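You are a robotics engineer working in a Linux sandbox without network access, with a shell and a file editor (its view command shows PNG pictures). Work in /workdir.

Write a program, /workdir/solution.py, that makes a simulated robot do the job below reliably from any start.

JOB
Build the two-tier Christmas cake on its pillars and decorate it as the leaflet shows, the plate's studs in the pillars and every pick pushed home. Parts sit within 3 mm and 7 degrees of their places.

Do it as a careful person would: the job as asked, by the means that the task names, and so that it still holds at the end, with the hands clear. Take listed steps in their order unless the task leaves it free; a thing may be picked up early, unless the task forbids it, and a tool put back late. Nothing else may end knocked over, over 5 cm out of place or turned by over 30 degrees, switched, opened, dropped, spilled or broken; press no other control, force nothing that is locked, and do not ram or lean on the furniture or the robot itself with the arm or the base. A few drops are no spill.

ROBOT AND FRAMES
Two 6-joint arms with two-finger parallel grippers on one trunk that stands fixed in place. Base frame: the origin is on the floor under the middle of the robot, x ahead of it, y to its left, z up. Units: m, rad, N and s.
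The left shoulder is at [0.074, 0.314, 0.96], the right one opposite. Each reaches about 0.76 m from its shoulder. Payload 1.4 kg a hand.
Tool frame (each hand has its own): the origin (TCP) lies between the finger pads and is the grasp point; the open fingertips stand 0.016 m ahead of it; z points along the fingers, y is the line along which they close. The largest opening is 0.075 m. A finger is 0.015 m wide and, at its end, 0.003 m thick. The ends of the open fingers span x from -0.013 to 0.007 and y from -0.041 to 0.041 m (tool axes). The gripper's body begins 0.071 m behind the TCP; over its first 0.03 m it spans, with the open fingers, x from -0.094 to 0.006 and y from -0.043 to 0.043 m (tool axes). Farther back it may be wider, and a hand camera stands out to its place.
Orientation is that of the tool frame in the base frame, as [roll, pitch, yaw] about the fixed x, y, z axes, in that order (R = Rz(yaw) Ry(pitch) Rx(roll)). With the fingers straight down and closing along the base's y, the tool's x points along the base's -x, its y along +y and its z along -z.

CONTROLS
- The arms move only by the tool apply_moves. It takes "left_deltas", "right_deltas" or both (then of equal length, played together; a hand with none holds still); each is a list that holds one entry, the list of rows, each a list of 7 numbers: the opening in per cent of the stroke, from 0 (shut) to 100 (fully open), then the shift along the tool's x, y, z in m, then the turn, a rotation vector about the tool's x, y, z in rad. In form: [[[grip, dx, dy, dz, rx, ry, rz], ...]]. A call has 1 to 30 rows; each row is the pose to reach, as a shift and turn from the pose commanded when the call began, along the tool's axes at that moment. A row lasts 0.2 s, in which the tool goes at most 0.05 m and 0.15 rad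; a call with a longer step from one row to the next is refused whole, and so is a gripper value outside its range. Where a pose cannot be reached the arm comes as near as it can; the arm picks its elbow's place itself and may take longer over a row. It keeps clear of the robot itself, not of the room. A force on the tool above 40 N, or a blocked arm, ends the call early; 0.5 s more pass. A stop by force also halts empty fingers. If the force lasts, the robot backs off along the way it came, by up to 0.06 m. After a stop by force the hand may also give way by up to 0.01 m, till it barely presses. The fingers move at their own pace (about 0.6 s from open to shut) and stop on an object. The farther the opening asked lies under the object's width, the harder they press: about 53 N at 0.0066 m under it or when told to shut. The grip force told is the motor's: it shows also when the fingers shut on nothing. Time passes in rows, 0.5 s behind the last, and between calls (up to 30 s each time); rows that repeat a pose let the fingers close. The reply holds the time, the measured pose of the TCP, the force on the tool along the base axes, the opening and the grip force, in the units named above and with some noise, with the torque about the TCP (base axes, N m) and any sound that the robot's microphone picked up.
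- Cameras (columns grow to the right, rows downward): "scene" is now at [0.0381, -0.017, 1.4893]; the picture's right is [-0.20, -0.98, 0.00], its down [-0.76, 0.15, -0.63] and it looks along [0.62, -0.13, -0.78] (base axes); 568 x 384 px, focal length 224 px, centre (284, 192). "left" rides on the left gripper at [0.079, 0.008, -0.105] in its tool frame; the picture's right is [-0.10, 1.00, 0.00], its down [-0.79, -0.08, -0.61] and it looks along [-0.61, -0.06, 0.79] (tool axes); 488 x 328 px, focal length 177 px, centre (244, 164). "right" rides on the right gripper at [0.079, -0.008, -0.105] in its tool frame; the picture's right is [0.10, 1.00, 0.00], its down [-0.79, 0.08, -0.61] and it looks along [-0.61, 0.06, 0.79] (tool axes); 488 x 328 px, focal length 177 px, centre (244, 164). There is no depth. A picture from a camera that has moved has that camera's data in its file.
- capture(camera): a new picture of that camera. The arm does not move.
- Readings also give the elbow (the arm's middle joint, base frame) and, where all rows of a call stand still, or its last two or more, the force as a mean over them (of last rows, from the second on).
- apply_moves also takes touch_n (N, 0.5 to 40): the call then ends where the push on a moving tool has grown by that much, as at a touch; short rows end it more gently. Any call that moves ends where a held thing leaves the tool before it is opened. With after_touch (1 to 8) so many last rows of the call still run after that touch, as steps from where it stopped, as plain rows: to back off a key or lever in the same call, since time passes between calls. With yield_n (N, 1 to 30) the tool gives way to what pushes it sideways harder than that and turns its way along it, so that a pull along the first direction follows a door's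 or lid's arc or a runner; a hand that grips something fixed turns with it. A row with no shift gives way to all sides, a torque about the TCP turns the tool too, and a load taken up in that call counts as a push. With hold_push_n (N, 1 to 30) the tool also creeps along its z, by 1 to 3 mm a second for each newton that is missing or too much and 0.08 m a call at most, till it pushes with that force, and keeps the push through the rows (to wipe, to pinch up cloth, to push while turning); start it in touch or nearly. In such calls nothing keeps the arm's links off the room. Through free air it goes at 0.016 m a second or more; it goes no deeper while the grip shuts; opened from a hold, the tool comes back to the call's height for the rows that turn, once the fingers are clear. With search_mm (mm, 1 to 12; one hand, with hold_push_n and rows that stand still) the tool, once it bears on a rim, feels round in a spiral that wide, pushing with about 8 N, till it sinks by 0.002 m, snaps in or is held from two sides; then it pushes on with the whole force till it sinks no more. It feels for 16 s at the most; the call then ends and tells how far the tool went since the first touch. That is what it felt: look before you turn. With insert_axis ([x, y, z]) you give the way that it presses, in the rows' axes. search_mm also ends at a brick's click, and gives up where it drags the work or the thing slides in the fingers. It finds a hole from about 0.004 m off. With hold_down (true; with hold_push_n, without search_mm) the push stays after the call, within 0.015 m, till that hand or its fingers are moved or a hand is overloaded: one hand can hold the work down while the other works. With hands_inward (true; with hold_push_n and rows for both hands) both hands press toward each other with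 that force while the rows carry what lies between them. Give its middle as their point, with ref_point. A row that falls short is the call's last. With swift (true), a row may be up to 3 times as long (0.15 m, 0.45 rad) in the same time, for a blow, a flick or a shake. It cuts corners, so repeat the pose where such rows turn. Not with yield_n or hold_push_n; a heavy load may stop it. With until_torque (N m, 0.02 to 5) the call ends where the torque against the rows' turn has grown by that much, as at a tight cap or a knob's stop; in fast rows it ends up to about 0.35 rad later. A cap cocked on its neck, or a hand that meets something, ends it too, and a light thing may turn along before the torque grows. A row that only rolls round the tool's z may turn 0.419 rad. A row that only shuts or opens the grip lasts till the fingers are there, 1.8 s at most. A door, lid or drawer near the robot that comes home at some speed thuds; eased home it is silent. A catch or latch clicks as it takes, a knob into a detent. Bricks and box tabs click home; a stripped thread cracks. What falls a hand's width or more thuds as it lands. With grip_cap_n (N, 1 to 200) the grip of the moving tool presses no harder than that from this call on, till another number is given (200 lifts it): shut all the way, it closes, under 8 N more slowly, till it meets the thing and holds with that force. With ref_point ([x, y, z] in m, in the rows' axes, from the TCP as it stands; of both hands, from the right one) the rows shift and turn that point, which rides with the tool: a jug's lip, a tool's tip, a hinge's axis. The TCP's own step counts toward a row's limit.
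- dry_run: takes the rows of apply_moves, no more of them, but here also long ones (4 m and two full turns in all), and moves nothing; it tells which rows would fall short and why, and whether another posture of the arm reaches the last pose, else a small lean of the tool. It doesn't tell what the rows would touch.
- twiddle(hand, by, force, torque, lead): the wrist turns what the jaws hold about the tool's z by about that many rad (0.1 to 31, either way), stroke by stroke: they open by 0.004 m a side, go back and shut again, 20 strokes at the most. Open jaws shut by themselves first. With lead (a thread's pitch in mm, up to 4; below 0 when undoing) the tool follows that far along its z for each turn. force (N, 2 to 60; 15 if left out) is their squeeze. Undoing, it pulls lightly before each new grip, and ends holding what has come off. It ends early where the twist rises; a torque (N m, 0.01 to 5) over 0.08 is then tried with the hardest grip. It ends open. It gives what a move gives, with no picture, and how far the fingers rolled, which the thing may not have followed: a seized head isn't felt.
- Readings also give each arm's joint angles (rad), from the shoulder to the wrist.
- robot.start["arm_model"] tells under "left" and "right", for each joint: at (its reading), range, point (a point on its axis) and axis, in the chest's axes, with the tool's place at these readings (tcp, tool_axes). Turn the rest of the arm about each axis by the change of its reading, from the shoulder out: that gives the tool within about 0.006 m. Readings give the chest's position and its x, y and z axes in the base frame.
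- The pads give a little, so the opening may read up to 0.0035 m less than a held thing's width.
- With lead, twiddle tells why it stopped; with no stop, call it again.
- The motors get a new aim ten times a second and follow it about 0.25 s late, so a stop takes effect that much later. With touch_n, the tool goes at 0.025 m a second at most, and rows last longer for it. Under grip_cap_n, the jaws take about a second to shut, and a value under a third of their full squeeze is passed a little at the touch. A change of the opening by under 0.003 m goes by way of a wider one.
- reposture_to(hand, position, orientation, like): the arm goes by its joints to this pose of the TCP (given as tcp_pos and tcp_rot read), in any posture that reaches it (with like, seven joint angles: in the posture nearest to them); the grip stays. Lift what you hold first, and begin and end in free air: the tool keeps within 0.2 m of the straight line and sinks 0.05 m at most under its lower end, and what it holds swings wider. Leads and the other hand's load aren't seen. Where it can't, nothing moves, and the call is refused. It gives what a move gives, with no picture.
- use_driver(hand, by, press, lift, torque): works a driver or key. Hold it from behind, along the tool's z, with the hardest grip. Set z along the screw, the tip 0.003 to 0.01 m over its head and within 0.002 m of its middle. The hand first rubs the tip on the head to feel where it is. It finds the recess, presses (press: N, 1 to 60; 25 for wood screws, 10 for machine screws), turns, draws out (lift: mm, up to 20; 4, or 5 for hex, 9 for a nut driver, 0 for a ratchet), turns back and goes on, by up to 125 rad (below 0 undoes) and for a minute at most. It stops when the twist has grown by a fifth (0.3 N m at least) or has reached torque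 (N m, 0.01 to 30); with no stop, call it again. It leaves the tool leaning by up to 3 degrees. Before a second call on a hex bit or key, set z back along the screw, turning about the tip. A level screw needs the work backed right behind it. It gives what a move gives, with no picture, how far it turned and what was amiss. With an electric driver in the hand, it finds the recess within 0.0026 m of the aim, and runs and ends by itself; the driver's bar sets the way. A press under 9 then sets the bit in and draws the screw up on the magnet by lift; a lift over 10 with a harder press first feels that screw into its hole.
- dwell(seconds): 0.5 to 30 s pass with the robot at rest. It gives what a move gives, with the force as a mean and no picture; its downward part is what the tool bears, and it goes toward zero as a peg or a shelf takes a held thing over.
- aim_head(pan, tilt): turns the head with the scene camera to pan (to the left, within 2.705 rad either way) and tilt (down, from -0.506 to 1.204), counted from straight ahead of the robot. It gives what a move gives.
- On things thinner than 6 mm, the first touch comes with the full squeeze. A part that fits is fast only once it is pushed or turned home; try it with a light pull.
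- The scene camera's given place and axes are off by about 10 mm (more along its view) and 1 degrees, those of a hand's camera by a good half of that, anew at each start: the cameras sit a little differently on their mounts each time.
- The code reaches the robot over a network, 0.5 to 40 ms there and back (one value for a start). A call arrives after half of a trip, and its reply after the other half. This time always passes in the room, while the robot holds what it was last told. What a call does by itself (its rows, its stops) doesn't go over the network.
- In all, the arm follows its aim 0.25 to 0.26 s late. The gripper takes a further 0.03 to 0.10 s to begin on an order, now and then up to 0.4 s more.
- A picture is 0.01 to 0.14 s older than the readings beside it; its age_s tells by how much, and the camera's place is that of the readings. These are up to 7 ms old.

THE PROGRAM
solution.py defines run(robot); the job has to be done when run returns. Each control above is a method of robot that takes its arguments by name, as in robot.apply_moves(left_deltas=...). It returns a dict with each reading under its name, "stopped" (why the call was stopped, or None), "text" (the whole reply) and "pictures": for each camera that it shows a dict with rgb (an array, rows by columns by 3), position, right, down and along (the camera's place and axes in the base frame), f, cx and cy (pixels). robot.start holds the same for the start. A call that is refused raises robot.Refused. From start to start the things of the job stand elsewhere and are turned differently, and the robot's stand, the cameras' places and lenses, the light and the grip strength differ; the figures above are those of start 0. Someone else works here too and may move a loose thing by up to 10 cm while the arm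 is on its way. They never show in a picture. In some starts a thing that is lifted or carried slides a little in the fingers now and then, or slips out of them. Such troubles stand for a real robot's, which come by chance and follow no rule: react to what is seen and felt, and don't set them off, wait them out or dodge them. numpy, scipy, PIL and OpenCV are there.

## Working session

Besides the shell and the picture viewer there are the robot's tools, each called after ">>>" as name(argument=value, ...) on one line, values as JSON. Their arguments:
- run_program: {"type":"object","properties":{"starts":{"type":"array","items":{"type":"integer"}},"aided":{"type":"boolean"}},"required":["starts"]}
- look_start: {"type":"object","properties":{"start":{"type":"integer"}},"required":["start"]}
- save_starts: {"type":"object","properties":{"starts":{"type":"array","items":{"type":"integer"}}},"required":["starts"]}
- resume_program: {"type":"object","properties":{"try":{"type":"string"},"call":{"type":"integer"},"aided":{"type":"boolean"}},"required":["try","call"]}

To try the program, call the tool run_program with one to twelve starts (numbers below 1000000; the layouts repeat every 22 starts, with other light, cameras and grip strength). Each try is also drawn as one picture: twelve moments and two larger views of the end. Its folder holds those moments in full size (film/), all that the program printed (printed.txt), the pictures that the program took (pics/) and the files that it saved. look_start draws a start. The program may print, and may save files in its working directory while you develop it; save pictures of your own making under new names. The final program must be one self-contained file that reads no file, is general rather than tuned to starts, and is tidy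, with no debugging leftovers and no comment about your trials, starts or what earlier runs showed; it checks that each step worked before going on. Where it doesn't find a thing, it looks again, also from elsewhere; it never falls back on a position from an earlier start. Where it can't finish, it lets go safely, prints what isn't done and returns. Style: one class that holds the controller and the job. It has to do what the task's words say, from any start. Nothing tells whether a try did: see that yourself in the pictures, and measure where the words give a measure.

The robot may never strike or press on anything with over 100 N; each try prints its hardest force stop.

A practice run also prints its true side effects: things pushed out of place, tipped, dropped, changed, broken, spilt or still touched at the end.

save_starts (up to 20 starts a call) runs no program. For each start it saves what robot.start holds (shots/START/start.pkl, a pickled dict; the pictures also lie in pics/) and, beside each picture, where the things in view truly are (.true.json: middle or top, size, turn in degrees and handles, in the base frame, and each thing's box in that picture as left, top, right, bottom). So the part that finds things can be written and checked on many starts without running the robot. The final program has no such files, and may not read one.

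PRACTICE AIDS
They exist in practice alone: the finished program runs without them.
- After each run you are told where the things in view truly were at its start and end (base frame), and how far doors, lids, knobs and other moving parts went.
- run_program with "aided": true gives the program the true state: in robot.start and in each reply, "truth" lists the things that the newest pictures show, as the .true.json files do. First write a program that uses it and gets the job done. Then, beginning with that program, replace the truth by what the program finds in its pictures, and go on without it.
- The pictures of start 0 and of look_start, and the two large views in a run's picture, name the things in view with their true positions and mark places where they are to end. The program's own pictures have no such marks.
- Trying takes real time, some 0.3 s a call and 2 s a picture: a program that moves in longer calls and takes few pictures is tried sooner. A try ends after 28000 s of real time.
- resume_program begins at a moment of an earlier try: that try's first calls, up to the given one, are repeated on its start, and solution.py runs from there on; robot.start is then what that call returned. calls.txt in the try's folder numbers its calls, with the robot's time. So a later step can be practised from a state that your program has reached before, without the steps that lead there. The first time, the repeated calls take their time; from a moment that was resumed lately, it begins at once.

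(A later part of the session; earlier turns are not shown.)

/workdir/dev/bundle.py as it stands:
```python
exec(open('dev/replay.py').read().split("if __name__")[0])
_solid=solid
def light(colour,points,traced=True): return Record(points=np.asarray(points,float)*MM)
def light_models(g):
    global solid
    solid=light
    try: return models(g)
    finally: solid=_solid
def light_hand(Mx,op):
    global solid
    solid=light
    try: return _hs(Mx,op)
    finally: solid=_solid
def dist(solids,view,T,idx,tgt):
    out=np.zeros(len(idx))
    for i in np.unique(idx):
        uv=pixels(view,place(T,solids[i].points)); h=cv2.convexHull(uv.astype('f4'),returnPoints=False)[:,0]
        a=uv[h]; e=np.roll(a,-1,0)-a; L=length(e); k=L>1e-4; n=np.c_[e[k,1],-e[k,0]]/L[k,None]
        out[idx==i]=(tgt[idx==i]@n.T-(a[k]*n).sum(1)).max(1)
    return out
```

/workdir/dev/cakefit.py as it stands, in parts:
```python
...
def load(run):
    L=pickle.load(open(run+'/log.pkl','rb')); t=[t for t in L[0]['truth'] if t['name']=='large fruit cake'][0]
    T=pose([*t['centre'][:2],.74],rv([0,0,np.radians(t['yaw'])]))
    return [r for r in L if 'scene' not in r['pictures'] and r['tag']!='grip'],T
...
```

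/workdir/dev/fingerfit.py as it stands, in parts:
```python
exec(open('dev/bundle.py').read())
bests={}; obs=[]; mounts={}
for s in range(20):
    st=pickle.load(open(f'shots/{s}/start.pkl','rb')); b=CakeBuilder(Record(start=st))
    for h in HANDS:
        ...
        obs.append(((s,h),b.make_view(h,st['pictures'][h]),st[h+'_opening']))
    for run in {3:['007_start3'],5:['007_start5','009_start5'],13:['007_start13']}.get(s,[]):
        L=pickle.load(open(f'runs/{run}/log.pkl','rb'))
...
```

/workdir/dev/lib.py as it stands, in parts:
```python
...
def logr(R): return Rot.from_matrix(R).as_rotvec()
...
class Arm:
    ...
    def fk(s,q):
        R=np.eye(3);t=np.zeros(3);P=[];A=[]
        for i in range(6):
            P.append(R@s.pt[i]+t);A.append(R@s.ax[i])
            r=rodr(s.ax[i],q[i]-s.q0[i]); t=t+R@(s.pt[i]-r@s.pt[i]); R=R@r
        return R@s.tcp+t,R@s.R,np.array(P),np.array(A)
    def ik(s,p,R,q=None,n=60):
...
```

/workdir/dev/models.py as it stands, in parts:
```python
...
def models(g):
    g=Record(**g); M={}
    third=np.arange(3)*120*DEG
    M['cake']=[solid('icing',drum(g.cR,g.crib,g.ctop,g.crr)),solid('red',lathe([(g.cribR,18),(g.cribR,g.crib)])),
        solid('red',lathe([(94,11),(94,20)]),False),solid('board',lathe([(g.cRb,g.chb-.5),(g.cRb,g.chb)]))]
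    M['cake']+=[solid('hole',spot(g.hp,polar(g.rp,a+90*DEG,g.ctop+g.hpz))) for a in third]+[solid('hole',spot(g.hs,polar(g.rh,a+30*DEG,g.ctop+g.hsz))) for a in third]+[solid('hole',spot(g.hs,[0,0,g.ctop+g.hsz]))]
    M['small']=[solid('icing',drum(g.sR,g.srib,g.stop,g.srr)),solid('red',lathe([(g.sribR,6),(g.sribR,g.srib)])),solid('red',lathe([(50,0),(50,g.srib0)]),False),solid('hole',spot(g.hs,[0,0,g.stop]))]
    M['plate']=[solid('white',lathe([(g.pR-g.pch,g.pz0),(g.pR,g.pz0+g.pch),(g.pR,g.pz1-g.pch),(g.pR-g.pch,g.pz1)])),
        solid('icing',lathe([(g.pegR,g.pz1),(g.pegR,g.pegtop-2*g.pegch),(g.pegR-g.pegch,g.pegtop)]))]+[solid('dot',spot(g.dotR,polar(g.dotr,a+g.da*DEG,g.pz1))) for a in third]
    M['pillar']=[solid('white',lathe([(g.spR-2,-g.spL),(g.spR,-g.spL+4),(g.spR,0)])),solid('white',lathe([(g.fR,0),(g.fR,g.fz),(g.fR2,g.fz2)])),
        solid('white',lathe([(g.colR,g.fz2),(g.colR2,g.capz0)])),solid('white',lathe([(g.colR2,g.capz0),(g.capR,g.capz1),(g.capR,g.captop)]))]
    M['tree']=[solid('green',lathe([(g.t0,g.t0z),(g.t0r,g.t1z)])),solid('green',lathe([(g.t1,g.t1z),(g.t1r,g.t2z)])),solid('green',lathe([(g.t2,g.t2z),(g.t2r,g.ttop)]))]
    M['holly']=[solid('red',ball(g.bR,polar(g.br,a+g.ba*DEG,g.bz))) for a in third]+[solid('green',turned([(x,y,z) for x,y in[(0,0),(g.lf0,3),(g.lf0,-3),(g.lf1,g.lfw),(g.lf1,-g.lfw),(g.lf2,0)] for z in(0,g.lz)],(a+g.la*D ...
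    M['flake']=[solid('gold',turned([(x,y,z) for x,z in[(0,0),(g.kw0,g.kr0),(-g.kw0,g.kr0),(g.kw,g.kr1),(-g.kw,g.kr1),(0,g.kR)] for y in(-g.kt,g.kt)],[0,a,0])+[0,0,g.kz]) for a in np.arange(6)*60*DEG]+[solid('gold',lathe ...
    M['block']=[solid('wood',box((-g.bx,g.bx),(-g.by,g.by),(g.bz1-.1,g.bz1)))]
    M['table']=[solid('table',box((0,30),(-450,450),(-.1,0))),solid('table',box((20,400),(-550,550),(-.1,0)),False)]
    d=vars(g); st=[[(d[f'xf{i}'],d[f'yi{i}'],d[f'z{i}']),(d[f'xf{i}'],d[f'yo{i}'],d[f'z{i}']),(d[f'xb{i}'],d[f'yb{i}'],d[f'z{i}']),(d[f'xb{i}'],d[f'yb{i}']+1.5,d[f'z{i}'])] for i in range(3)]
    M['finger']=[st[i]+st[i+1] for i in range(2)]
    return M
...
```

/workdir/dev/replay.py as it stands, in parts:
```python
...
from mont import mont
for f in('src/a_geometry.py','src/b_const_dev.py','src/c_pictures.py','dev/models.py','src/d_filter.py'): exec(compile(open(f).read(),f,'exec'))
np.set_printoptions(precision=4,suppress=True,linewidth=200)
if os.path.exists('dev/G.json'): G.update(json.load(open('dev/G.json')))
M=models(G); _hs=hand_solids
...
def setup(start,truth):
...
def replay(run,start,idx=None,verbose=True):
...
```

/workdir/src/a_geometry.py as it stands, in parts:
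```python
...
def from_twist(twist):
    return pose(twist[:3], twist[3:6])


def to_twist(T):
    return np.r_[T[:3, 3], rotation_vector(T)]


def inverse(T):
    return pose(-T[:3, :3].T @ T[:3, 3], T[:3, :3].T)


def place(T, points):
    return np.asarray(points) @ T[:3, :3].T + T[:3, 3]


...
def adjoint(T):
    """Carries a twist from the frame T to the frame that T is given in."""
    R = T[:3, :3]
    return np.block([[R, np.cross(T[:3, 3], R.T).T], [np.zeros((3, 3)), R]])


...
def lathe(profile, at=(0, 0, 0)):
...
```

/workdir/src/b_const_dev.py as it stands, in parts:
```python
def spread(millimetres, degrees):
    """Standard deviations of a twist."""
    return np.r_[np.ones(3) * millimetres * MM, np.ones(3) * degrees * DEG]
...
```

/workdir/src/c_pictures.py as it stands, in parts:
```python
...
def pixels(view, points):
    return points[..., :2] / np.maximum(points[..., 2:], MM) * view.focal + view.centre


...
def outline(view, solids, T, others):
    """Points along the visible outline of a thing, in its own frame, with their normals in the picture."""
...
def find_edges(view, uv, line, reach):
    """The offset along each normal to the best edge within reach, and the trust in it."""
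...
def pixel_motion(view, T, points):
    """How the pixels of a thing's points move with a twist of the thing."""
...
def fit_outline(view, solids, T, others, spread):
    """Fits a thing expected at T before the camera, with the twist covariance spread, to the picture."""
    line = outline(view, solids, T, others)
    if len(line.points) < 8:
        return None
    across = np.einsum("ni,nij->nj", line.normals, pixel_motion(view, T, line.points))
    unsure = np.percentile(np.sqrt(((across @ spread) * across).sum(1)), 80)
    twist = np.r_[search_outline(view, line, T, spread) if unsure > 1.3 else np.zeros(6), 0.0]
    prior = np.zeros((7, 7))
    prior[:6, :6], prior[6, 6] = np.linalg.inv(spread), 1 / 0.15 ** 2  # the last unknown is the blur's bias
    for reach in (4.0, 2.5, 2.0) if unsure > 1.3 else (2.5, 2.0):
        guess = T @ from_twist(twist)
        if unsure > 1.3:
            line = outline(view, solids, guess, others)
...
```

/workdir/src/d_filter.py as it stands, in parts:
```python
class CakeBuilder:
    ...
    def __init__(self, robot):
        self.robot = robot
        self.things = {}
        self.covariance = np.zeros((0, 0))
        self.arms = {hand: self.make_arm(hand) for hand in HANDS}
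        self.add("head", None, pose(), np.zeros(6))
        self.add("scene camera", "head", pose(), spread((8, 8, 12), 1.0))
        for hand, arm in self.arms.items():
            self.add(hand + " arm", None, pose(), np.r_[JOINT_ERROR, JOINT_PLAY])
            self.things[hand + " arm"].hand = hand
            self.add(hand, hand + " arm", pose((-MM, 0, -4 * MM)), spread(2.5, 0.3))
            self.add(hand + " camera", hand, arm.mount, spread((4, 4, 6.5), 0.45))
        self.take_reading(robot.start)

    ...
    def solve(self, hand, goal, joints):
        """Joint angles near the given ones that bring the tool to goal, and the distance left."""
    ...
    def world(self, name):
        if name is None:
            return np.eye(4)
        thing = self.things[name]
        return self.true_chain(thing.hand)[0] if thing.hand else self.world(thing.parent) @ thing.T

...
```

View /tmp/z.png

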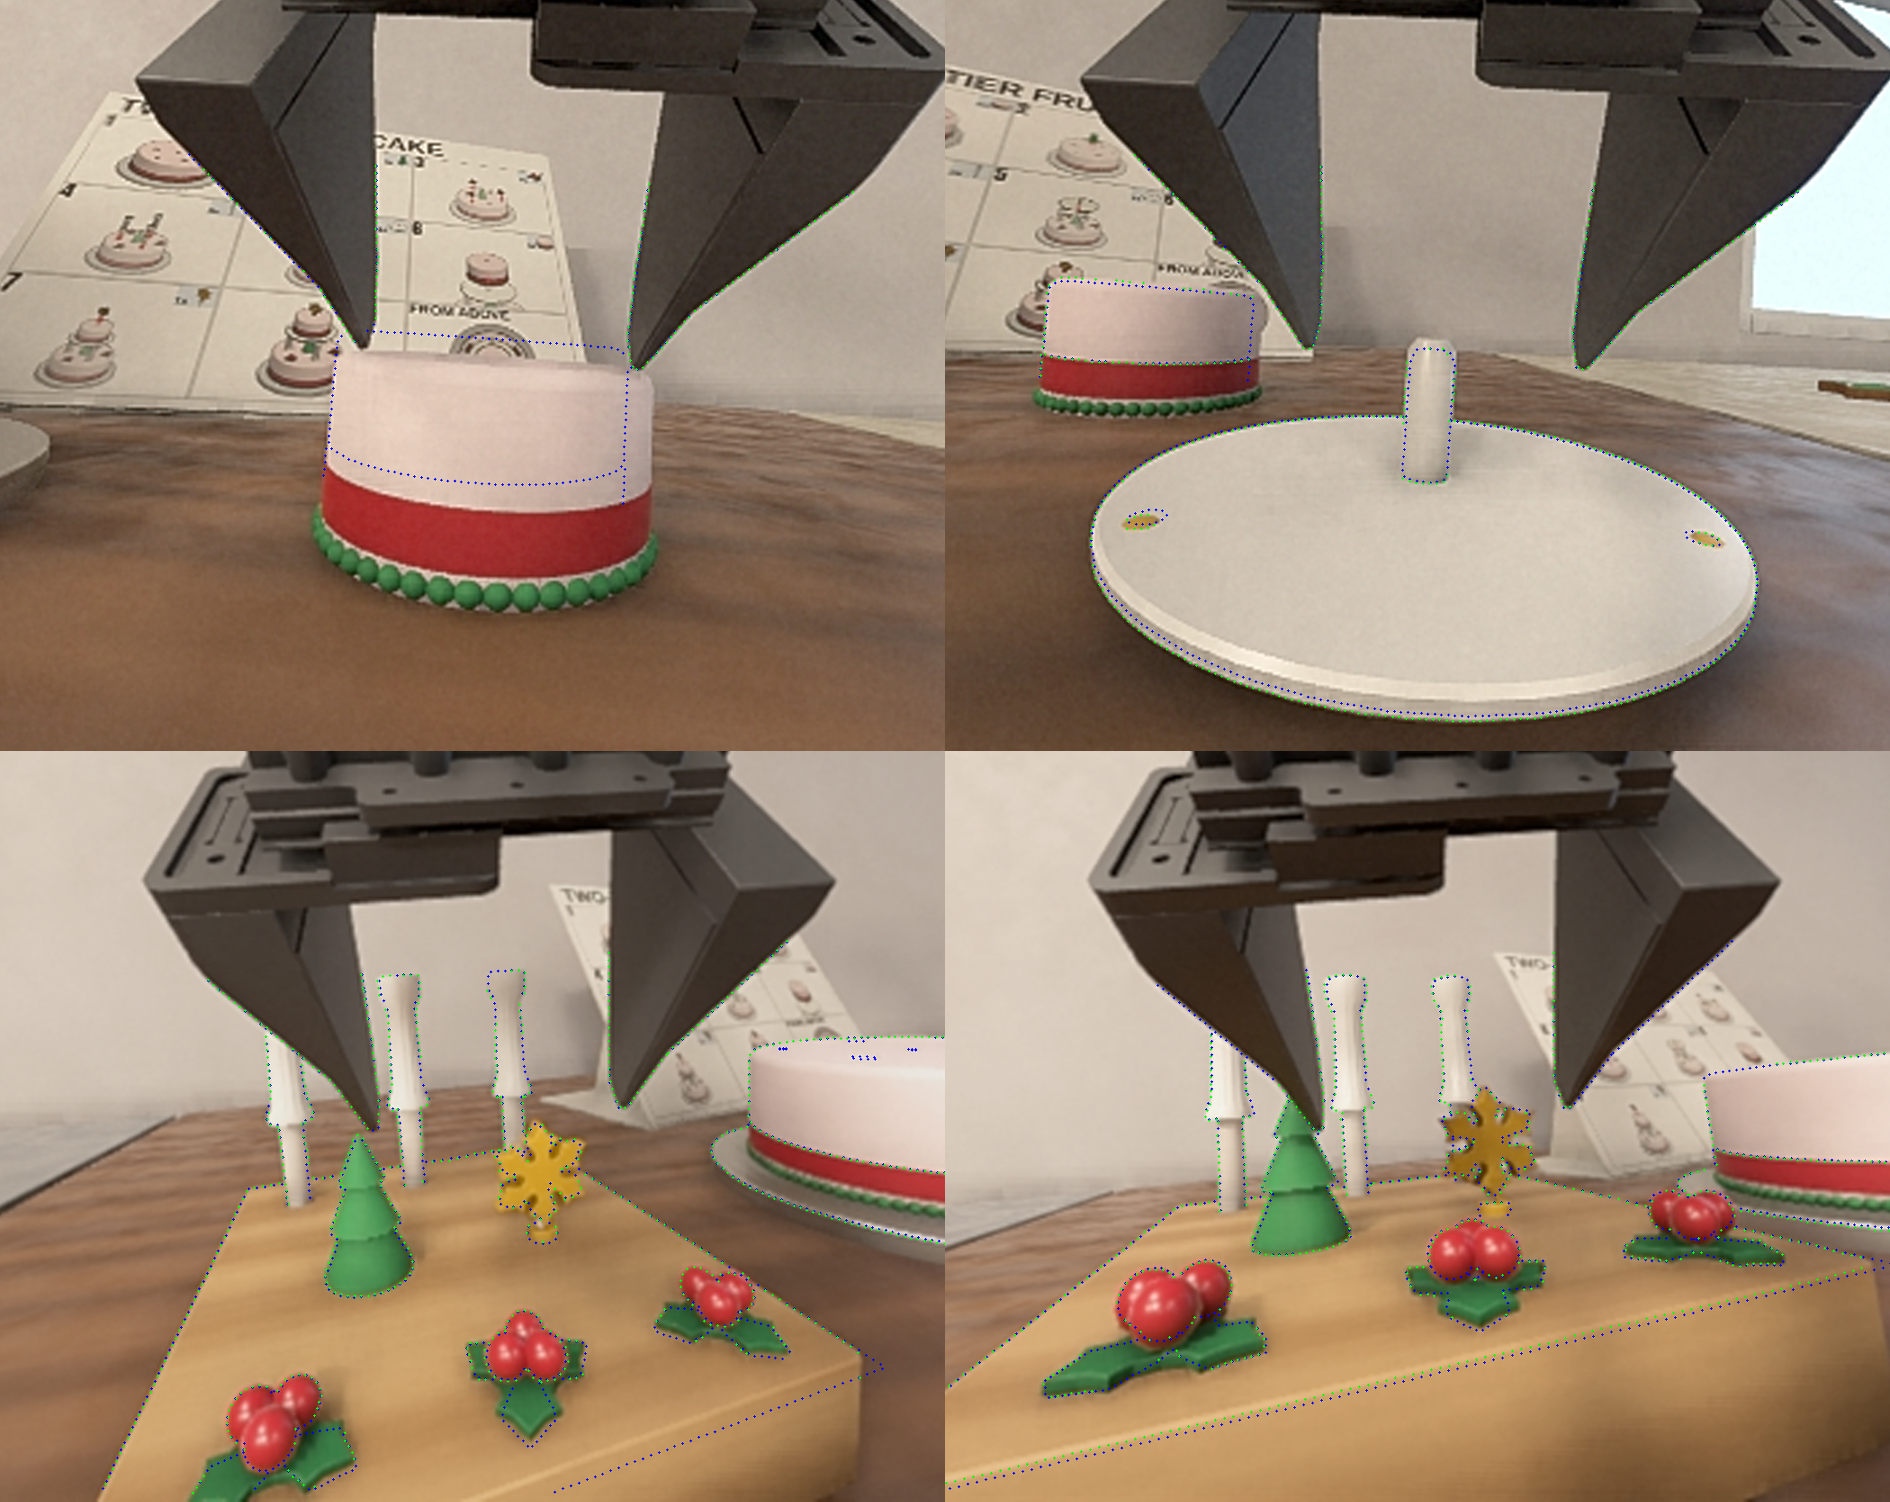

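```bash
cd /workdir; python3 - <<'E'
import json
G=json.load(open('dev/G.json')); G.update(sR=50,sribR=50.4,srib=25,by=102,bx=89,pegtop=48,pR=68.5,dotR=2.7,kR=20.5)
json.dump(G,open('dev/G.json','w'))
s=open('dev/models.py').read().replace("lathe([(50,0),(50,g.srib0)])","lathe([(53,0),(53,g.srib0)])").replace("(-g.by,g.by)","(-g.by+g.bo,g.by+g.bo)").replace("bx=90,","bo=0,bx=90,")
open('dev/models.py','w').write(s)
E
cat > dev/partfit.py <<'E'
exec(open('dev/bundle.py').read())
KEYS={'cake':'cR ctop crr crib cribR cRb chb rp rh hp hs hpz hsz','small':'sR stop srr srib sribR','plate':'pR pz0 pz1 pch pegR pegtop pegch dotr dotR da',
'pillar':'spR fR fz fR2 fz2 colR colR2 capz0 capz1 capR captop','tree':'t0 t0z t0r t1 t1z t1r t2 t2z ttop t2r','holly':'ba la bR br bz lf0 lf1 lfw lf2 lz',
'flake':'kz kR kr1 kw kr0 kw0 kt kcR kcz','block':'bx by bo bz1'}
KEYS={k:v.split() for k,v in KEYS.items()}; keys=sum(KEYS.values(),[]); n=len(keys); G0=dict(G)
sig={k:2. for k in keys}; sig.update(da=5,ba=5,la=5,bz1=.2); G0.update(bz1=36)
pics=[]; bodies={}
for run,s,idx in[('004_start5',5,None),('007_start3',3,range(1,79,3)),('007_start5',5,range(1,79,4)),('007_start13',13,range(1,79,3))]:
    first=None
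    for b,i,v,fits in replay(run,s,idx,False):
        if v.camera=='scene camera' or len(fits)<2: continue
        C=b.world(v.camera); pics.append(Record(v=v,C=C,C0=C.copy(),run=run,names=[k for k in fits if k not in HANDS],hand=(b.things[v.camera[:-7]].solids,inverse(b.things[v.camera].T))))
    truth=setup(pickle.load(open(f'shots/{s}/start.pkl','rb')),json.load(open(f'shots/{s}/pics/000_scene.true.json'))['things'])
    for k in b.things:
        if k.rstrip('123') in KEYS:
            kind=k.rstrip('123'); S=spread((.3,.3,.03),(.01,.01,.3)) if kind in('cake','small','plate','block') else spread((.35,.35,.03),(.3,.3,.3)) if kind!='holly' else spread((3,3,.03),(.3,.3,.3))
            bodies[run,k]=Record(T=b.world(k),T0=truth.world(k),S=S,kind=kind)
bl=list(bodies); N=n+6*len(bl)+6*len(pics); print(len(pics),N)
for it in range(7):
    Mx=models(G); Ls={k:light_models({**G,k:G[k]+.05}) for k in keys}; H=np.zeros((N,N)); gq=np.zeros(N); st={}
    for pi,p in enumerate(pics):
        Ci=inverse(p.C)
        for name in p.names:
            B=bodies[p.run,name]; T=Ci@B.T; sol=Mx[B.kind]
            others=[p.hand]+[(Mx[x.kind],Ci@x.T) for (r_,k),x in bodies.items() if r_==p.run and k!=name]
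            line=outline(p.v,sol,T,others)
            if len(line.points)<5: continue
            uv=pixels(p.v,place(T,line.points)); off,w=find_edges(p.v,uv,line,3 if it<3 else 2); tgt=uv+off[:,None]*line.normals
            r=dist(sol,p.v,T,line.solids,tgt); sc=[1.5,1,.8,.6,.5,.5,.5][it]; st.setdefault(B.kind,[]).append(r[w>.3]); w=w/(1+(r/sc)**2)/.5**2
            Jp=np.array([(dist(Ls[k][B.kind],p.v,T,line.solids,tgt)-r)/.05 for k in KEYS[B.kind]]).T
            Jb=-np.einsum('ni,nij->nj',line.normals,pixel_motion(p.v,T,line.points))
            J=np.c_[Jp,Jb,-Jb@adjoint(inverse(T))]; cols=np.r_[[keys.index(k) for k in KEYS[B.kind]],n+6*bl.index((p.run,name))+np.arange(6),n+6*len(bl)+6*pi+np.arange(6)]
            H[np.ix_(cols,cols)]+=J.T@(J*w[:,None]); gq[cols]+=J.T@(w*r)
        c=n+6*len(bl)+6*pi+np.arange(6); S=spread(3,.7); H[c,c]+=1/S**2; gq[c]+=to_twist(inverse(p.C0)@p.C)/S**2
    for j,k in enumerate(keys): H[j,j]+=1/sig[k]**2; gq[j]+=(G[k]-G0[k])/sig[k]**2
    for j,k in enumerate(bl):
        B=bodies[k]; c=n+6*j+np.arange(6); H[c,c]+=1/B.S**2; gq[c]+=to_twist(inverse(B.T0)@B.T)/B.S**2
    d=-np.linalg.solve(H,gq)
    for j,k in enumerate(keys): G[k]+=d[j]
    for j,k in enumerate(bl): bodies[k].T=bodies[k].T@from_twist(d[n+6*j:n+6*j+6])
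    for j,p in enumerate(pics): p.C=p.C@from_twist(d[n+6*len(bl)+6*j:][:6])
    print(it,{k:round(float(np.median(abs(np.concatenate(v)))),2) for k,v in st.items()})
sd=np.sqrt(np.diag(np.linalg.inv(H)))
for kind,ks in KEYS.items(): print(kind,' '.join(f'{k}={G[k]:.1f}({sd[keys.index(k)]:.1f})' for k in ks))
np.set_printoptions(precision=1)
for (run,k),B in bodies.items():
    if B.kind in('cake','small','plate','block'): print(run,k,to_twist(inverse(B.T0)@B.T)*1e3,end='; ')
for k in('tree','flake','holly1','holly2','holly3','pillar1','pillar2','pillar3'): print('\n',k,*[(inverse(bodies[r,'block'].T)@B.T)[:3,3]*1e3 for (r,kk),B in bodies.items() if kk==k],end='')
json.dump(G,open('dev/G.json','w'))
E
time python3 dev/partfit.py
```

```text
87 876
0 {'cake': 0.22, 'block': 0.23, 'small': 0.27, 'tree': 0.33, 'flake': 0.67, 'holly': 0.52, 'pillar': 0.55, 'plate': 0.29}
1 {'cake': 0.11, 'block': 0.1, 'small': 0.12, 'tree': 0.21, 'flake': 0.47, 'holly': 0.33, 'pillar': 0.17, 'plate': 0.15}
2 {'cake': 0.13, 'block': 0.1, 'small': 0.12, 'tree': 0.19, 'flake': 0.36, 'holly': 0.29, 'pillar': 0.14, 'plate': 0.14}
3 {'cake': 0.11, 'block': 0.1, 'small': 0.11, 'tree': 0.17, 'flake': 0.3, 'holly': 0.29, 'pillar': 0.13, 'plate': 0.13}
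4 {'cake': 0.13, 'block': 0.09, 'small': 0.1, 'tree': 0.17, 'flake': 0.3, 'holly': 0.27, 'pillar': 0.13, 'plate': 0.13}
5 {'cake': 0.1, 'block': 0.09, 'small': 0.1, 'tree': 0.17, 'flake': 0.3, 'holly': 0.28, 'pillar': 0.13, 'plate': 0.12}
6 {'cake': 0.13, 'block': 0.09, 'small': 0.1, 'tree': 0.17, 'flake': 0.29, 'holly': 0.27, 'pillar': 0.13, 'plate': 0.12}
cake cR=90.1(0.0) ctop=87.6(0.1) crr=5.3(0.1) crib=36.4(0.0) cribR=89.8(0.4) cRb=114.8(0.0) chb=11.9(0.1) rp=52.3(0.0) rh=69.4(0.1) hp=6.2(0.0) hs=2.9(0.0) hpz=-0.6(0.1) hsz=-0.3(0.1)
small sR=50.0(0.0) stop=61.3(0.1) srr=5.6(0.2) srib=24.8(0.1) sribR=50.2(0.2)
plate pR=67.9(0.1) pz0=11.1(0.1) pz1=14.7(0.1) pch=0.6(0.1) pegR=5.9(0.0) pegtop=48.5(0.1) pegch=1.7(0.1) dotr=60.8(0.1) dotR=2.8(0.1) da=90.2(0.2)
pillar spR=6.1(0.0) fR=10.6(0.0) fz=3.4(0.2) fR2=7.9(0.1) fz2=11.4(0.4) colR=8.4(0.0) colR2=7.4(0.0) capz0=51.6(0.1) capz1=58.8(0.1) capR=11.1(0.0) captop=70.0(0.1)
tree t0=15.9(0.1) t0z=0.6(0.1) t0r=8.9(0.2) t1=11.9(0.1) t1z=19.0(0.2) t1r=5.0(0.2) t2=8.1(0.1) t2z=35.5(0.1) ttop=52.4(0.3) t2r=0.6(0.2)
holly ba=29.0(0.4) la=-29.3(0.3) bR=5.4(0.0) br=5.0(0.1) bz=8.6(0.1) lf0=3.2(0.3) lf1=10.8(0.1) lfw=6.8(0.1) lf2=18.1(0.1) lz=3.1(0.1)
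flake kz=26.4(0.1) kR=21.8(0.1) kr1=13.6(0.2) kw=5.4(0.1) kr0=8.0(2.0) kw0=2.0(2.0) kt=3.8(0.0) kcR=5.6(0.1) kcz=4.0(0.3)
block bx=90.0(0.1) by=105.1(0.1) bo=-0.2(0.1) bz1=36.1(0.0)
004_start5 block [ 0.1  0.1 -0.   0.1 -0.3  1.7]; 004_start5 cake [-0.5 -0.5 -0.1  0.4 -0.3  1.6]; 004_start5 plate [ 0.2 -0.1 -0.  -0.1 -0.1  0.3]; 004_start5 small [ 0.3  0.1  0.  -0.   0.   0.4]; 007_start3 block [-0.3  0.  -0.  -0.   0.  -1.1]; 007_start3 cake [ 0.1  0.4  0.   0.1 -0.2 -0.8]; 007_start3 plate [-0.3  0.2 -0.   0.1 -0.1 -4.5]; 007_start3 small [ 0.  -0.3 -0.   0.1 -0.  -0.9]; 007_start5 block [-0.3  0.   0.   0.  -0.1 -1.6]; 007_start5 cake [ 0.  -0.2 -0.   0.  -0.2  5.2]; 007_start5 plate [ 0.3 -0.  -0.   0.   0.   0.5]; 007_start5 small [ 0.5  0.1 -0.   0.  -0.  -0. ]; 007_start13 block [ 0.2 -0.2 -0.  -0.   0.1 -1.1]; 007_start13 cake [ 0.1  0.  -0.  -0.  -0.1  1. ]; 007_start13 plate [ 0.2 -0.   0.   0.  -0.  -1.9]; 007_start13 small [-0.2 -0.1 -0.   0.  -0.1  0.8]; 
 tree [-30.  -11.3  36. ] [-30.3 -11.6  36. ] [-30.  -11.4  36. ] [-30.1 -11.4  36. ]
 flake [ 40.1 -11.7  36. ] [ 39.9 -11.9  36. ] [ 40.1 -11.5  36. ] [ 39.9 -11.7  36. ]
 holly1 [-55.1 -79.7  36.1] [-55.8 -76.5  36. ] [-55.8 -79.6  36. ] [-55.1 -76.9  36. ]
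 holly2 [  4.9 -79.8  36.1] [  2.7 -77.5  36. ] [  4.6 -79.5  36. ] [  2.9 -76.8  36. ]
 holly3 [ 65.  -79.6  36. ] [ 64.3 -80.2  36. ] [ 64.7 -79.6  36. ] [ 64.6 -79.7  36. ]
 pillar1 [-60.   70.6  80. ] [-59.8  70.   80. ] [-59.9  70.3  80. ] [ 0.3 70.1 80. ]
 pillar2 [ 0.1 70.3 80. ] [ 0.1 70.  80. ] [ 0.2 70.4 80. ] [60.3 70.1 80. ]
 pillar3 [60.2 70.  80. ] [60.3 69.9 80. ] [60.2 70.5 80. ]
real	0m28.204s
user	0m50.535s
sys	0m0.591s
```

```bash
cd /workdir; tail -32 runs/008_start5/solution.py | sed -n '/def run/,$p'; python3 - <<'E'
import sys,pickle; sys.path.insert(0,'dev')
from lib import *
st,mv=pickle.load(open('runs/008_start5/moves.pkl','rb'))
np.set_printoptions(precision=1,suppress=True,linewidth=200,formatter={'float':lambda x:'%6.1f'%x})
prev=None
for i,(h,p,R,r) in enumerate(mv[:48]):
    A=Arm(st['arm_model'][h]); q=np.array(r[h+'_joint angles'])[[0,1,3,4,5,6]]
    q=A.ik(np.array(r[h+'_tcp_pos']),Rot.from_euler('xyz',r[h+'_tcp_rot']).as_matrix(),q)[0]; qc=A.ik(p,R,q)[0]
    if prev is not None: print(i,h[0],'%.1f'%r['time'],'dcmd',np.clip((qc-prev[0])*1e3,-999,999),'dq',np.clip((q-prev[1])*1e3,-999,999),'lag',(qc-q)*1e3)
    prev=qc,q
E
```

```text
def run(robot):
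    b=B(robot); h='right'; np.set_printoptions(precision=1)
    A=Arm(robot.start['arm_model'][h])
    def rep(tag):
        p,R=b.pose(h); q=np.array(b.last[h+'_joint angles'])[[0,1,3,4,5,6]]
        qr=A.ik(p,R,q)[0]; qc=A.ik(*b.cmd[h],q)[0]
        print(tag,b.last['time'],'pos',(p-[.62,-.4,.9])*1e3,'err',(p-b.cmd[h][0])*1e3,np.degrees(logr(R@b.cmd[h][1].T)),'dq',(qr-qc)*1e3,'F',b.last[h+'_force'],b.last['stopped'])
    b.go(h,[.62,-.4,.9],tool(D(-10),D(45))); rep('arrive')
    for i in range(5): b.go(h,b.cmd[h][0]); rep('row')
    for i in range(3): b.last=robot.dwell(seconds=2); rep('dwell')
    for d in ([0,0,-.001],[0,.001,0],[.001,0,0],[0,0,.001]):
        for i in range(5): b.go(h,b.cmd[h][0]+d); rep('step'+str(d))
    b.go(h,[.62,-.4,.95]);rep('up'); b.go(h,[.62,-.4,.9],step=.003);rep('slow down');b.go(h,[.62,-.4,.95],step=.003);rep('slow up')
    b.go(h,[.62,-.4,.9],hold=20);rep('long hold')
    b.go(h,[.64,-.45,.78],tool(D(-10),D(40)),g=0,hold=3);rep('low')
    for t in (2,5):
        b.go(h,[.64,-.45,.73],step=.003,touch_n=t);rep('touch'); print(b.last['text'].split('\n')[0], [l for l in b.last['text'].split('\n') if 'left' not in l][-6:],[k for k in b.last])
        b.cmd[h]=b.pose(h)
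        for i in range(2): b.go(h,b.cmd[h][0]); rep('after')
        b.go(h,b.cmd[h][0]+[0,0,.03],hold=10); rep('raised')
    b.go(h,b.cmd[h][0]-[0,0,.027],hold=3); rep('near')
    for i in range(8): b.go(h,b.cmd[h][0]-[0,0,.003],hold=2); rep('press')
    b.go(h,b.cmd[h][0]+[0,0,.1],hold=5); rep('up')
    print(robot.dry_run(right_deltas=[[[0,0,0,.5,0,0,0]]]))
    print(robot.dry_run(right_deltas=[[[0,0,0,-.01,0,0,0]]]))
    b.save()
1 r 3.1 dcmd [   0.0    0.0   -0.0    0.0    0.0   -0.0] dq [   0.4    2.3   -2.9  -24.5    4.4    6.4] lag [   1.3    3.5   -1.2  -12.7    7.3    5.9]
2 r 3.8 dcmd [   0.0    0.0    0.0    0.0    0.0    0.0] dq [   0.0    0.0    0.0    0.0    0.0    0.0] lag [   1.3    3.5   -1.2  -12.7    7.3    5.9]
3 r 4.5 dcmd [  -0.0    0.0   -0.0    0.0   -0.0   -0.0] dq [   0.0    0.4   -0.7    0.3    0.0    0.0] lag [   1.2    3.1   -0.6  -13.0    7.3    5.9]
4 r 5.3 dcmd [  -0.0    0.0   -0.0    0.0   -0.0   -0.0] dq [   0.0    0.3   -0.9    0.6    0.0    0.0] lag [   1.2    2.8    0.3  -13.6    7.3    5.8]
5 r 6.0 dcmd [   0.0    0.0    0.0   -0.0    0.0   -0.0] dq [  -0.0   -1.3    3.4   -4.0   -0.0    0.0] lag [   1.2    4.2   -3.1   -9.6    7.3    5.8]
6 r 14.3 dcmd [   0.0    1.1    2.3   -3.4    0.0   -0.0] dq [   1.2    4.9   -3.9    1.1    2.2    2.3] lag [   0.0    0.4    3.2  -14.0    5.0    3.6]
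7 r 15.1 dcmd [   0.0    1.1    2.3   -3.4    0.0   -0.0] dq [   0.6    1.3    0.4   -2.7    0.4    0.4] lag [  -0.5    0.1    5.1  -14.6    4.7    3.2]
8 r 15.8 dcmd [   0.0    1.1    2.3   -3.4    0.0   -0.0] dq [  -1.5    1.3   -0.8   -4.5   -1.1   -1.1] lag [   1.0   -0.1    8.1  -13.5    5.8    4.2]
9 r 16.5 dcmd [   0.0    1.1    2.3   -3.4    0.0    0.0] dq [  -0.7   -0.9    6.4   -5.5    0.2    0.2] lag [   1.6    1.9    4.0  -11.3    5.5    4.0]
10 r 17.2 dcmd [  -0.0    1.1    2.2   -3.4   -0.0   -0.0] dq [   0.8    0.7    2.9   -3.6   -0.1   -0.1] lag [   0.8    2.3    3.4  -11.1    5.6    4.1]
11 r 18.0 dcmd [   2.0   -0.7    1.2   -0.5    1.4    1.5] dq [   0.9   -0.9    2.3   -3.4    0.6    0.6] lag [   2.0    2.4    2.4   -8.2    6.4    4.9]
12 r 18.7 dcmd [   2.0   -0.7    1.1   -0.4    1.5    1.4] dq [   3.5    0.8   -1.3    2.5    2.5    2.5] lag [   0.5    0.9    4.8  -11.1    5.4    3.9]
13 r 19.4 dcmd [   2.0   -0.7    1.1   -0.5    1.4    1.4] dq [   0.8   -0.2    0.7   -0.5    0.6    0.6] lag [   1.7    0.4    5.2  -11.1    6.3    4.7]
14 r 20.2 dcmd [   2.0   -0.7    1.1   -0.5    1.4    1.4] dq [   2.9   -1.2    5.6   -3.4    2.0    2.1] lag [   0.9    1.0    0.8   -8.1    5.7    4.1]
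15 r 20.9 dcmd [   2.0   -0.7    1.1   -0.4    1.4    1.4] dq [   2.3    0.5   -2.3    3.9    1.6    1.6] lag [   0.7   -0.1    4.2  -12.4    5.6    4.0]
16 r 21.6 dcmd [   0.3    3.9   -6.6    2.7    0.2    0.2] dq [   0.2    0.5   -0.1   -0.4    0.2    0.2] lag [   0.8    3.2   -2.3   -9.3    5.6    4.0]
17 r 22.4 dcmd [   0.3    3.9   -6.6    2.7    0.2    0.3] dq [   0.1    1.3   -4.8   -1.6    0.1    0.1] lag [   1.0    5.8   -4.2   -5.0    5.8    4.2]
18 r 23.1 dcmd [   0.3    4.0   -6.7    2.8    0.3    0.2] dq [  -0.2    2.3   -3.1    0.8   -0.2   -0.2] lag [   1.6    7.5   -7.8   -3.0    6.2    4.6]
19 r 23.8 dcmd [   0.3    4.0   -6.7    2.8    0.2    0.2] dq [   0.2    4.7  -13.3    1.7    0.1    0.1] lag [   1.7    6.8   -1.2   -1.9    6.3    4.7]
20 r 24.6 dcmd [   0.3    4.0   -6.8    2.8    0.2    0.2] dq [   0.2    4.7   -7.1   -0.6    0.1    0.1] lag [   1.9    6.0   -0.9    1.5    6.4    4.8]
21 r 25.3 dcmd [  -0.0   -1.1   -2.3    3.3   -0.0    0.0] dq [   0.4    0.2   -0.7    0.5    0.3    0.3] lag [   1.4    4.8   -2.5    4.3    6.1    4.5]
22 r 26.0 dcmd [   0.0   -1.1   -2.3    3.4    0.0    0.0] dq [  -0.0   -0.1   -0.2    0.3   -0.0    0.0] lag [   1.4    3.8   -4.5    7.3    6.1    4.5]
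23 r 26.8 dcmd [   0.0   -1.1   -2.3    3.4    0.0   -0.0] dq [  -0.3   -0.3   -1.2   -0.5   -0.2   -0.2] lag [   1.7    3.1   -5.7   11.2    6.3    4.7]
24 r 27.5 dcmd [  -0.0   -1.0   -2.3    3.4   -0.0    0.0] dq [   0.4   -0.7    0.4    0.3    0.3    0.3] lag [   1.3    2.8   -8.5   14.3    6.0    4.5]
25 r 28.2 dcmd [  -0.0   -1.0   -2.3    3.4   -0.0   -0.0] dq [  -0.4   -0.0   -4.0    4.1    0.5    0.4] lag [   1.7    1.8   -6.8   13.6    5.6    4.0]
26 r 29.1 dcmd [ -11.9  -52.6 -113.9  166.4   -8.4   -8.4] dq [  -8.2  -52.0 -106.2  144.3   -2.1   -0.2] lag [  -2.0    1.3  -14.4   35.7   -0.8   -4.2]
27 r 33.1 dcmd [   0.0   36.0  141.7 -177.8    0.0    0.0] dq [  -1.6   32.4  122.9 -125.3    2.2    0.4] lag [  -0.4    5.0    4.4  -16.8   -3.0   -4.6]
28 r 37.0 dcmd [  -0.0  -36.0 -141.7  177.8   -0.0   -0.0] dq [  -0.7  -18.2 -145.8  157.0   -3.2   -1.2] lag [   0.2  -12.8    8.5    3.9    0.2   -3.4]
29 r 42.0 dcmd [   0.0   36.0  141.7 -177.8    0.0    0.0] dq [   1.4   26.4  133.3 -152.7    3.0    1.0] lag [  -1.2   -3.2   17.0  -21.1   -2.8   -4.4]
30 r 43.9 dcmd [ -86.9  359.3 -203.6  -66.5  -55.6  -66.8] dq [ -90.4  357.6 -196.5  -74.3  -55.6  -61.7] lag [   2.3   -1.5    9.9  -13.3   -2.9   -9.5]
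31 r 46.6 dcmd [  -0.0  105.5    6.9 -112.4    0.0    0.0] dq [   2.4   45.3   23.1  -65.6    3.3    2.5] lag [  -0.0   58.8   -6.3  -60.2   -6.2  -12.0]
32 r 47.3 dcmd [   0.0  -58.8    6.3   60.2    6.2   12.0] dq [  -0.3   -0.7    2.8   -3.0   -2.5   -1.7] lag [   0.3    0.7   -2.8    2.9    2.5    1.7]
33 r 48.0 dcmd [   0.0    0.0   -0.0   -0.0    0.0   -0.0] dq [  -0.6    0.3   -0.7    0.4   -0.4   -0.4] lag [   0.8    0.4   -2.1    2.6    2.9    2.2]
34 r 50.8 dcmd [  -0.0  -59.1  -12.7   71.9   -0.0    0.0] dq [   0.4  -53.3  -14.0   57.3   -1.6   -0.8] lag [   0.5   -5.5   -0.9   17.1    4.5    2.9]
35 r 54.3 dcmd [   0.9  122.4   -7.5 -115.0    0.6    0.7] dq [  -0.2   64.0   -3.2  -55.0    2.5    1.1] lag [   1.6   52.9   -5.2  -42.9    2.6    2.5]
36 r 55.0 dcmd [  -1.6  -52.9    5.2   42.9   -2.6   -2.5] dq [   0.3    1.1   -1.9    0.9   -2.1   -1.3] lag [  -0.3   -1.1    1.9   -0.9    2.1    1.3]
37 r 55.8 dcmd [   0.0   -0.0    0.0    0.0    0.0    0.0] dq [   0.0    0.4   -0.8    0.4    0.0    0.0] lag [  -0.3   -1.5    2.7   -1.3    2.1    1.3]
38 r 58.5 dcmd [   0.0  -59.2  -12.1   71.3    0.0   -0.0] dq [   1.5  -50.3   -3.9   46.2   -0.8    0.0] lag [  -1.9  -10.4   -5.5   23.8    2.8    1.3]
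39 r 59.8 dcmd [   0.0   52.9   11.7  -64.5    0.0    0.0] dq [   0.5   46.7    0.5  -37.3    2.2    1.4] lag [  -2.3   -4.2    5.6   -3.5    0.7   -0.1]
40 r 61.0 dcmd [   0.0    6.3    0.5   -6.8    0.0    0.0] dq [   0.1    4.6   -1.4   -3.2    0.1    0.1] lag [  -2.4   -2.5    7.5   -7.0    0.6   -0.2]
41 r 62.1 dcmd [  -0.0    6.4    0.3   -6.7   -0.0    0.0] dq [  -0.7    2.1    2.3   -7.3   -0.6   -0.4] lag [  -1.8    1.8    5.5   -6.4    1.2    0.1]
42 r 63.2 dcmd [  -0.0    6.5    0.1   -6.6   -0.0   -0.0] dq [  -1.8    0.7    1.3   -2.0    0.2    0.2] lag [  -0.0    7.6    4.3  -11.0    1.0   -0.1]
43 r 64.4 dcmd [   0.0    6.5   -0.0   -6.5    0.0    0.0] dq [   0.6    1.0    1.0   -2.0   -0.9   -1.0] lag [  -0.6   13.2    3.2  -15.5    1.9    1.0]
44 r 65.5 dcmd [   0.0    6.6   -0.2   -6.4    0.0    0.0] dq [   1.1    1.9    1.0   -2.8   -1.3    0.8] lag [  -1.7   17.9    2.0  -19.1    3.2    0.2]
45 r 66.6 dcmd [   0.0    6.7   -0.4   -6.3    0.0    0.0] dq [   0.8    3.5   -4.7    4.2    1.0   -0.3] lag [  -2.5   21.1    6.3  -29.6    2.2    0.5]
46 r 67.8 dcmd [   0.0    6.8   -0.6   -6.2    0.0    0.0] dq [  -0.2    3.0   -2.2    0.2    0.6    0.6] lag [  -2.3   25.0    7.9  -36.0    1.6   -0.1]
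47 r 68.9 dcmd [   0.0    6.9   -0.7   -6.1    0.0    0.0] dq [  -1.2    0.9    1.1   -0.7   -4.7   -1.0] lag [  -1.1   30.9    6.1  -41.4    6.4    0.9]
```

```bash
cd /workdir; python3 - <<'E'
import sys,pickle; sys.path.insert(0,'dev')
from lib import *
st,mv=pickle.load(open('runs/008_start5/moves.pkl','rb'))
np.set_printoptions(precision=1,suppress=True,linewidth=200,formatter={'float':lambda x:'%6.1f'%x})
for i,(h,p,R,r) in enumerate(mv[:27]):
    A=Arm(st['arm_model'][h]); q=np.array(r[h+'_joint angles'])[[0,1,3,4,5,6]]
    a,b=A.fk(q)[:2]; qc=A.ik(p,R,q)[0]
    print(i,'lagq',(qc-q)*1e3,'tcp-fk',(r[h+'_tcp_pos']-a)*1e3,logr(Rot.from_euler('xyz',r[h+'_tcp_rot']).as_matrix()@b.T)*1e3,'left',np.round((np.array(r['left_tcp_pos'])-mv[0][3]['left_tcp_pos'])*1e3,1))
L=pickle.load(open('runs/007_start5/log.pkl','rb')); st=pickle.load(open('runs/007_start5/moves.pkl','rb'))[0]
E1=[];E2=[];E3=[]
for r in L:
    h,p=list(r['pictures'].items())[0]
    if h=='scene': continue
    A=Arm(st['arm_model'][h]); q=np.array(r['read'][h+'_joint angles'])[[0,1,3,4,5,6]]; a,b=A.fk(q)[:2]
    m=np.array([.079,.008 if h=='left' else -.008,-.105]); R=Rot.from_euler('xyz',r['read'][h+'_tcp_rot']).as_matrix()
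    if h=='left': E1.append(r['read'][h+'_tcp_pos']-a); E2.append(b.T@(p['position']-a)); E3.append(R.T@(np.array(p['position'])-r['read'][h+'_tcp_pos']))
np.set_printoptions(formatter=None,precision=2)
for E_ in(E1,E2,E3): print(np.mean(E_,0)*1e3,np.std(E_,0)*1e3)
print(st['arm_model']['left'])
E
```

```text
0 lagq [   3.0    6.9   -5.5  -35.1   10.0   12.2] tcp-fk [   0.0    1.0   -0.3] [   1.5    1.6    2.5] left [   0.0    0.0    0.0]
1 lagq [   1.0    3.9   -1.5  -12.1    7.0    5.2] tcp-fk [  -0.1   -0.1   -0.2] [  -0.1    0.8    0.4] left [   0.0    0.0   -0.1]
2 lagq [   1.0    3.9   -1.5  -12.1    7.0    5.2] tcp-fk [  -0.1   -0.1   -0.2] [  -0.1    0.8    0.4] left [   0.0    0.0   -0.1]
3 lagq [   1.0    3.9   -1.5  -12.1    7.0    5.2] tcp-fk [  -0.0   -0.1   -0.2] [  -0.1    0.8    0.4] left [   0.0    0.0   -0.1]
4 lagq [   1.0    3.9   -0.5  -12.1    7.0    5.2] tcp-fk [  -0.2   -0.1   -0.5] [   0.1    1.8    0.4] left [   0.0    0.0   -0.1]
5 lagq [   1.0    3.9   -0.5  -12.1    7.0    5.2] tcp-fk [  -0.2   -0.1   -0.5] [  -0.3   -0.2    0.4] left [   0.0    0.0   -0.1]
6 lagq [   1.0    0.9    3.8  -15.4    5.0    5.2] tcp-fk [   0.2    0.6   -0.3] [   1.1   -0.5   -0.2] left [   0.0    0.0   -0.1]
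7 lagq [  -1.0    1.0    6.1  -13.8    5.0    3.2] tcp-fk [  -0.6   -0.3   -1.0] [   0.3    2.7   -0.7] left [   0.0    0.0   -0.1]
8 lagq [   1.0    2.1    5.4  -12.2    5.0    3.2] tcp-fk [   0.3    0.0   -0.3] [  -0.1    0.7    1.3] left [   0.0    0.0   -0.1]
9 lagq [   1.0    3.2    3.6  -11.5    5.0    3.2] tcp-fk [  -0.0   -0.3   -0.5] [  -0.1    0.7    0.3] left [   0.0    0.0   -0.1]
10 lagq [   0.9    2.3    2.9   -9.9    5.0    3.2] tcp-fk [  -0.1    0.2    0.0] [  -0.1    0.7    1.3] left [   0.0    0.0   -0.1]
11 lagq [   1.0    3.6    2.1   -8.4    6.4    4.6] tcp-fk [  -0.1   -0.6   -0.5] [  -0.0    0.7   -0.7] left [   0.0    0.0   -0.1]
12 lagq [   0.0    2.9    3.3   -8.9    5.8    4.1] tcp-fk [  -0.2   -0.3   -0.8] [   0.3    2.7   -0.9] left [   0.0    0.0   -0.1]
13 lagq [   2.1    2.2    4.4   -9.3    6.3    4.5] tcp-fk [  -0.2    0.2   -0.9] [   0.3    2.7    0.5] left [   0.0    0.0   -0.1]
14 lagq [   0.1    1.5    2.5   -9.8    5.7    4.0] tcp-fk [  -0.2   -0.4   -0.8] [  -0.0    0.7   -0.7] left [   0.0    0.0   -0.1]
15 lagq [   1.2    0.9    3.6  -10.2    5.2    3.4] tcp-fk [  -0.3    0.4   -0.7] [   0.3    2.7    1.2] left [   0.0    0.0   -0.1]
16 lagq [   1.5    4.8   -3.0   -7.5    5.4    3.7] tcp-fk [  -0.2    0.5   -0.9] [   0.3    2.7    1.2] left [   0.0    0.0   -0.1]
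17 lagq [   1.9    6.7   -4.6   -4.8    5.7    3.9] tcp-fk [   0.1    0.5   -0.4] [  -0.0    0.7    1.2] left [   0.0    0.0   -0.1]
18 lagq [   2.2    8.7   -8.3   -4.0    5.9    4.1] tcp-fk [   0.3    0.3   -0.3] [  -0.2   -0.3    1.2] left [   0.0    0.0   -0.1]
19 lagq [   2.5    7.7   -3.1   -1.3    6.2    4.4] tcp-fk [   0.4    0.4    0.1] [  -0.2   -0.3    1.2] left [   0.0    0.0   -0.1]
20 lagq [   2.9    6.6   -0.8    1.5    6.4    4.6] tcp-fk [   0.0    0.6   -0.4] [  -0.0    0.7    1.2] left [   0.0    0.0   -0.1]
21 lagq [   2.9    5.6   -3.1    4.9    6.4    4.6] tcp-fk [   0.1    0.8   -0.3] [  -0.0    0.7    1.2] left [   0.0    0.0   -0.1]
22 lagq [   0.9    4.5   -5.4    8.2    6.4    4.6] tcp-fk [  -0.1   -0.4   -0.2] [  -0.0    0.7   -0.8] left [   0.0    0.0   -0.1]
23 lagq [   0.9    3.4   -5.7   11.6    6.4    4.6] tcp-fk [  -0.2   -0.5   -0.2] [  -0.1    0.7   -0.8] left [   0.0    0.0   -0.1]
24 lagq [   0.9    3.4   -8.0   12.9    4.4    3.6] tcp-fk [   0.1   -0.1   -0.3] [   0.5   -0.4    1.3] left [   0.0    0.0   -0.1]
25 lagq [   2.9    1.4   -5.4   11.3    6.4    3.6] tcp-fk [   0.2    0.5    0.0] [  -1.1   -1.1    0.9] left [   0.0    0.0   -0.1]
26 lagq [  -2.0    0.8  -12.2   34.7   -2.0   -3.8] tcp-fk [  -0.2    0.3   -0.4] [   1.3    0.5    0.6] left [   0.0   -0.1   -0.1]
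[-0.01 -0.    0.03] [0.26 0.3  0.38]
[  79.4     7.29 -104.53] [0.31 0.28 0.4 ]
[  79.38    7.34 -104.53] [0.3  0.26 0.27]
{'at': [-0.70023, 0.07976, 0.0, 1.70396, 1.35839, 1.57882, -0.68941], 'range': [[-2.58309, 3.01942], [-1.53589, 2.05949], [0.0, 0.0], [0.03491, 3.05433], [-1.53589, 1.53589], [0.03491, 3.10669], [-2.05949, 2.05949]], 'point': [[0.06, 0.3, -0.0409], [0.0753, 0.3129, 0.0], [0.0753, 0.3129, 0.0], [0.0914, 0.3264, 0.2632], [0.2842, 0.4889, 0.27], [0.3144, 0.5143, 0.196], [0.284, 0.4891, 0.1607]], 'axis': [[0.0, 0.0, -1.0], [-0.6443, 0.7647, 0.0], [0.0, 0.0, 0.0], [-0.6443, 0.7647, 0.0], [-0.6443, 0.7647, 0.0], [0.7647, 0.6443, -0.0004], [0.0056, -0.0059, 1.0]], 'slides': [False, False, False, False, False, False, False], 'tcp': [0.2393, 0.4894, 0.03], 'tool_axes': [[-0.9999, -0.0107, 0.0055], [-0.0107, 0.9999, 0.006], [-0.0056, 0.0059, -1.0]]}
```

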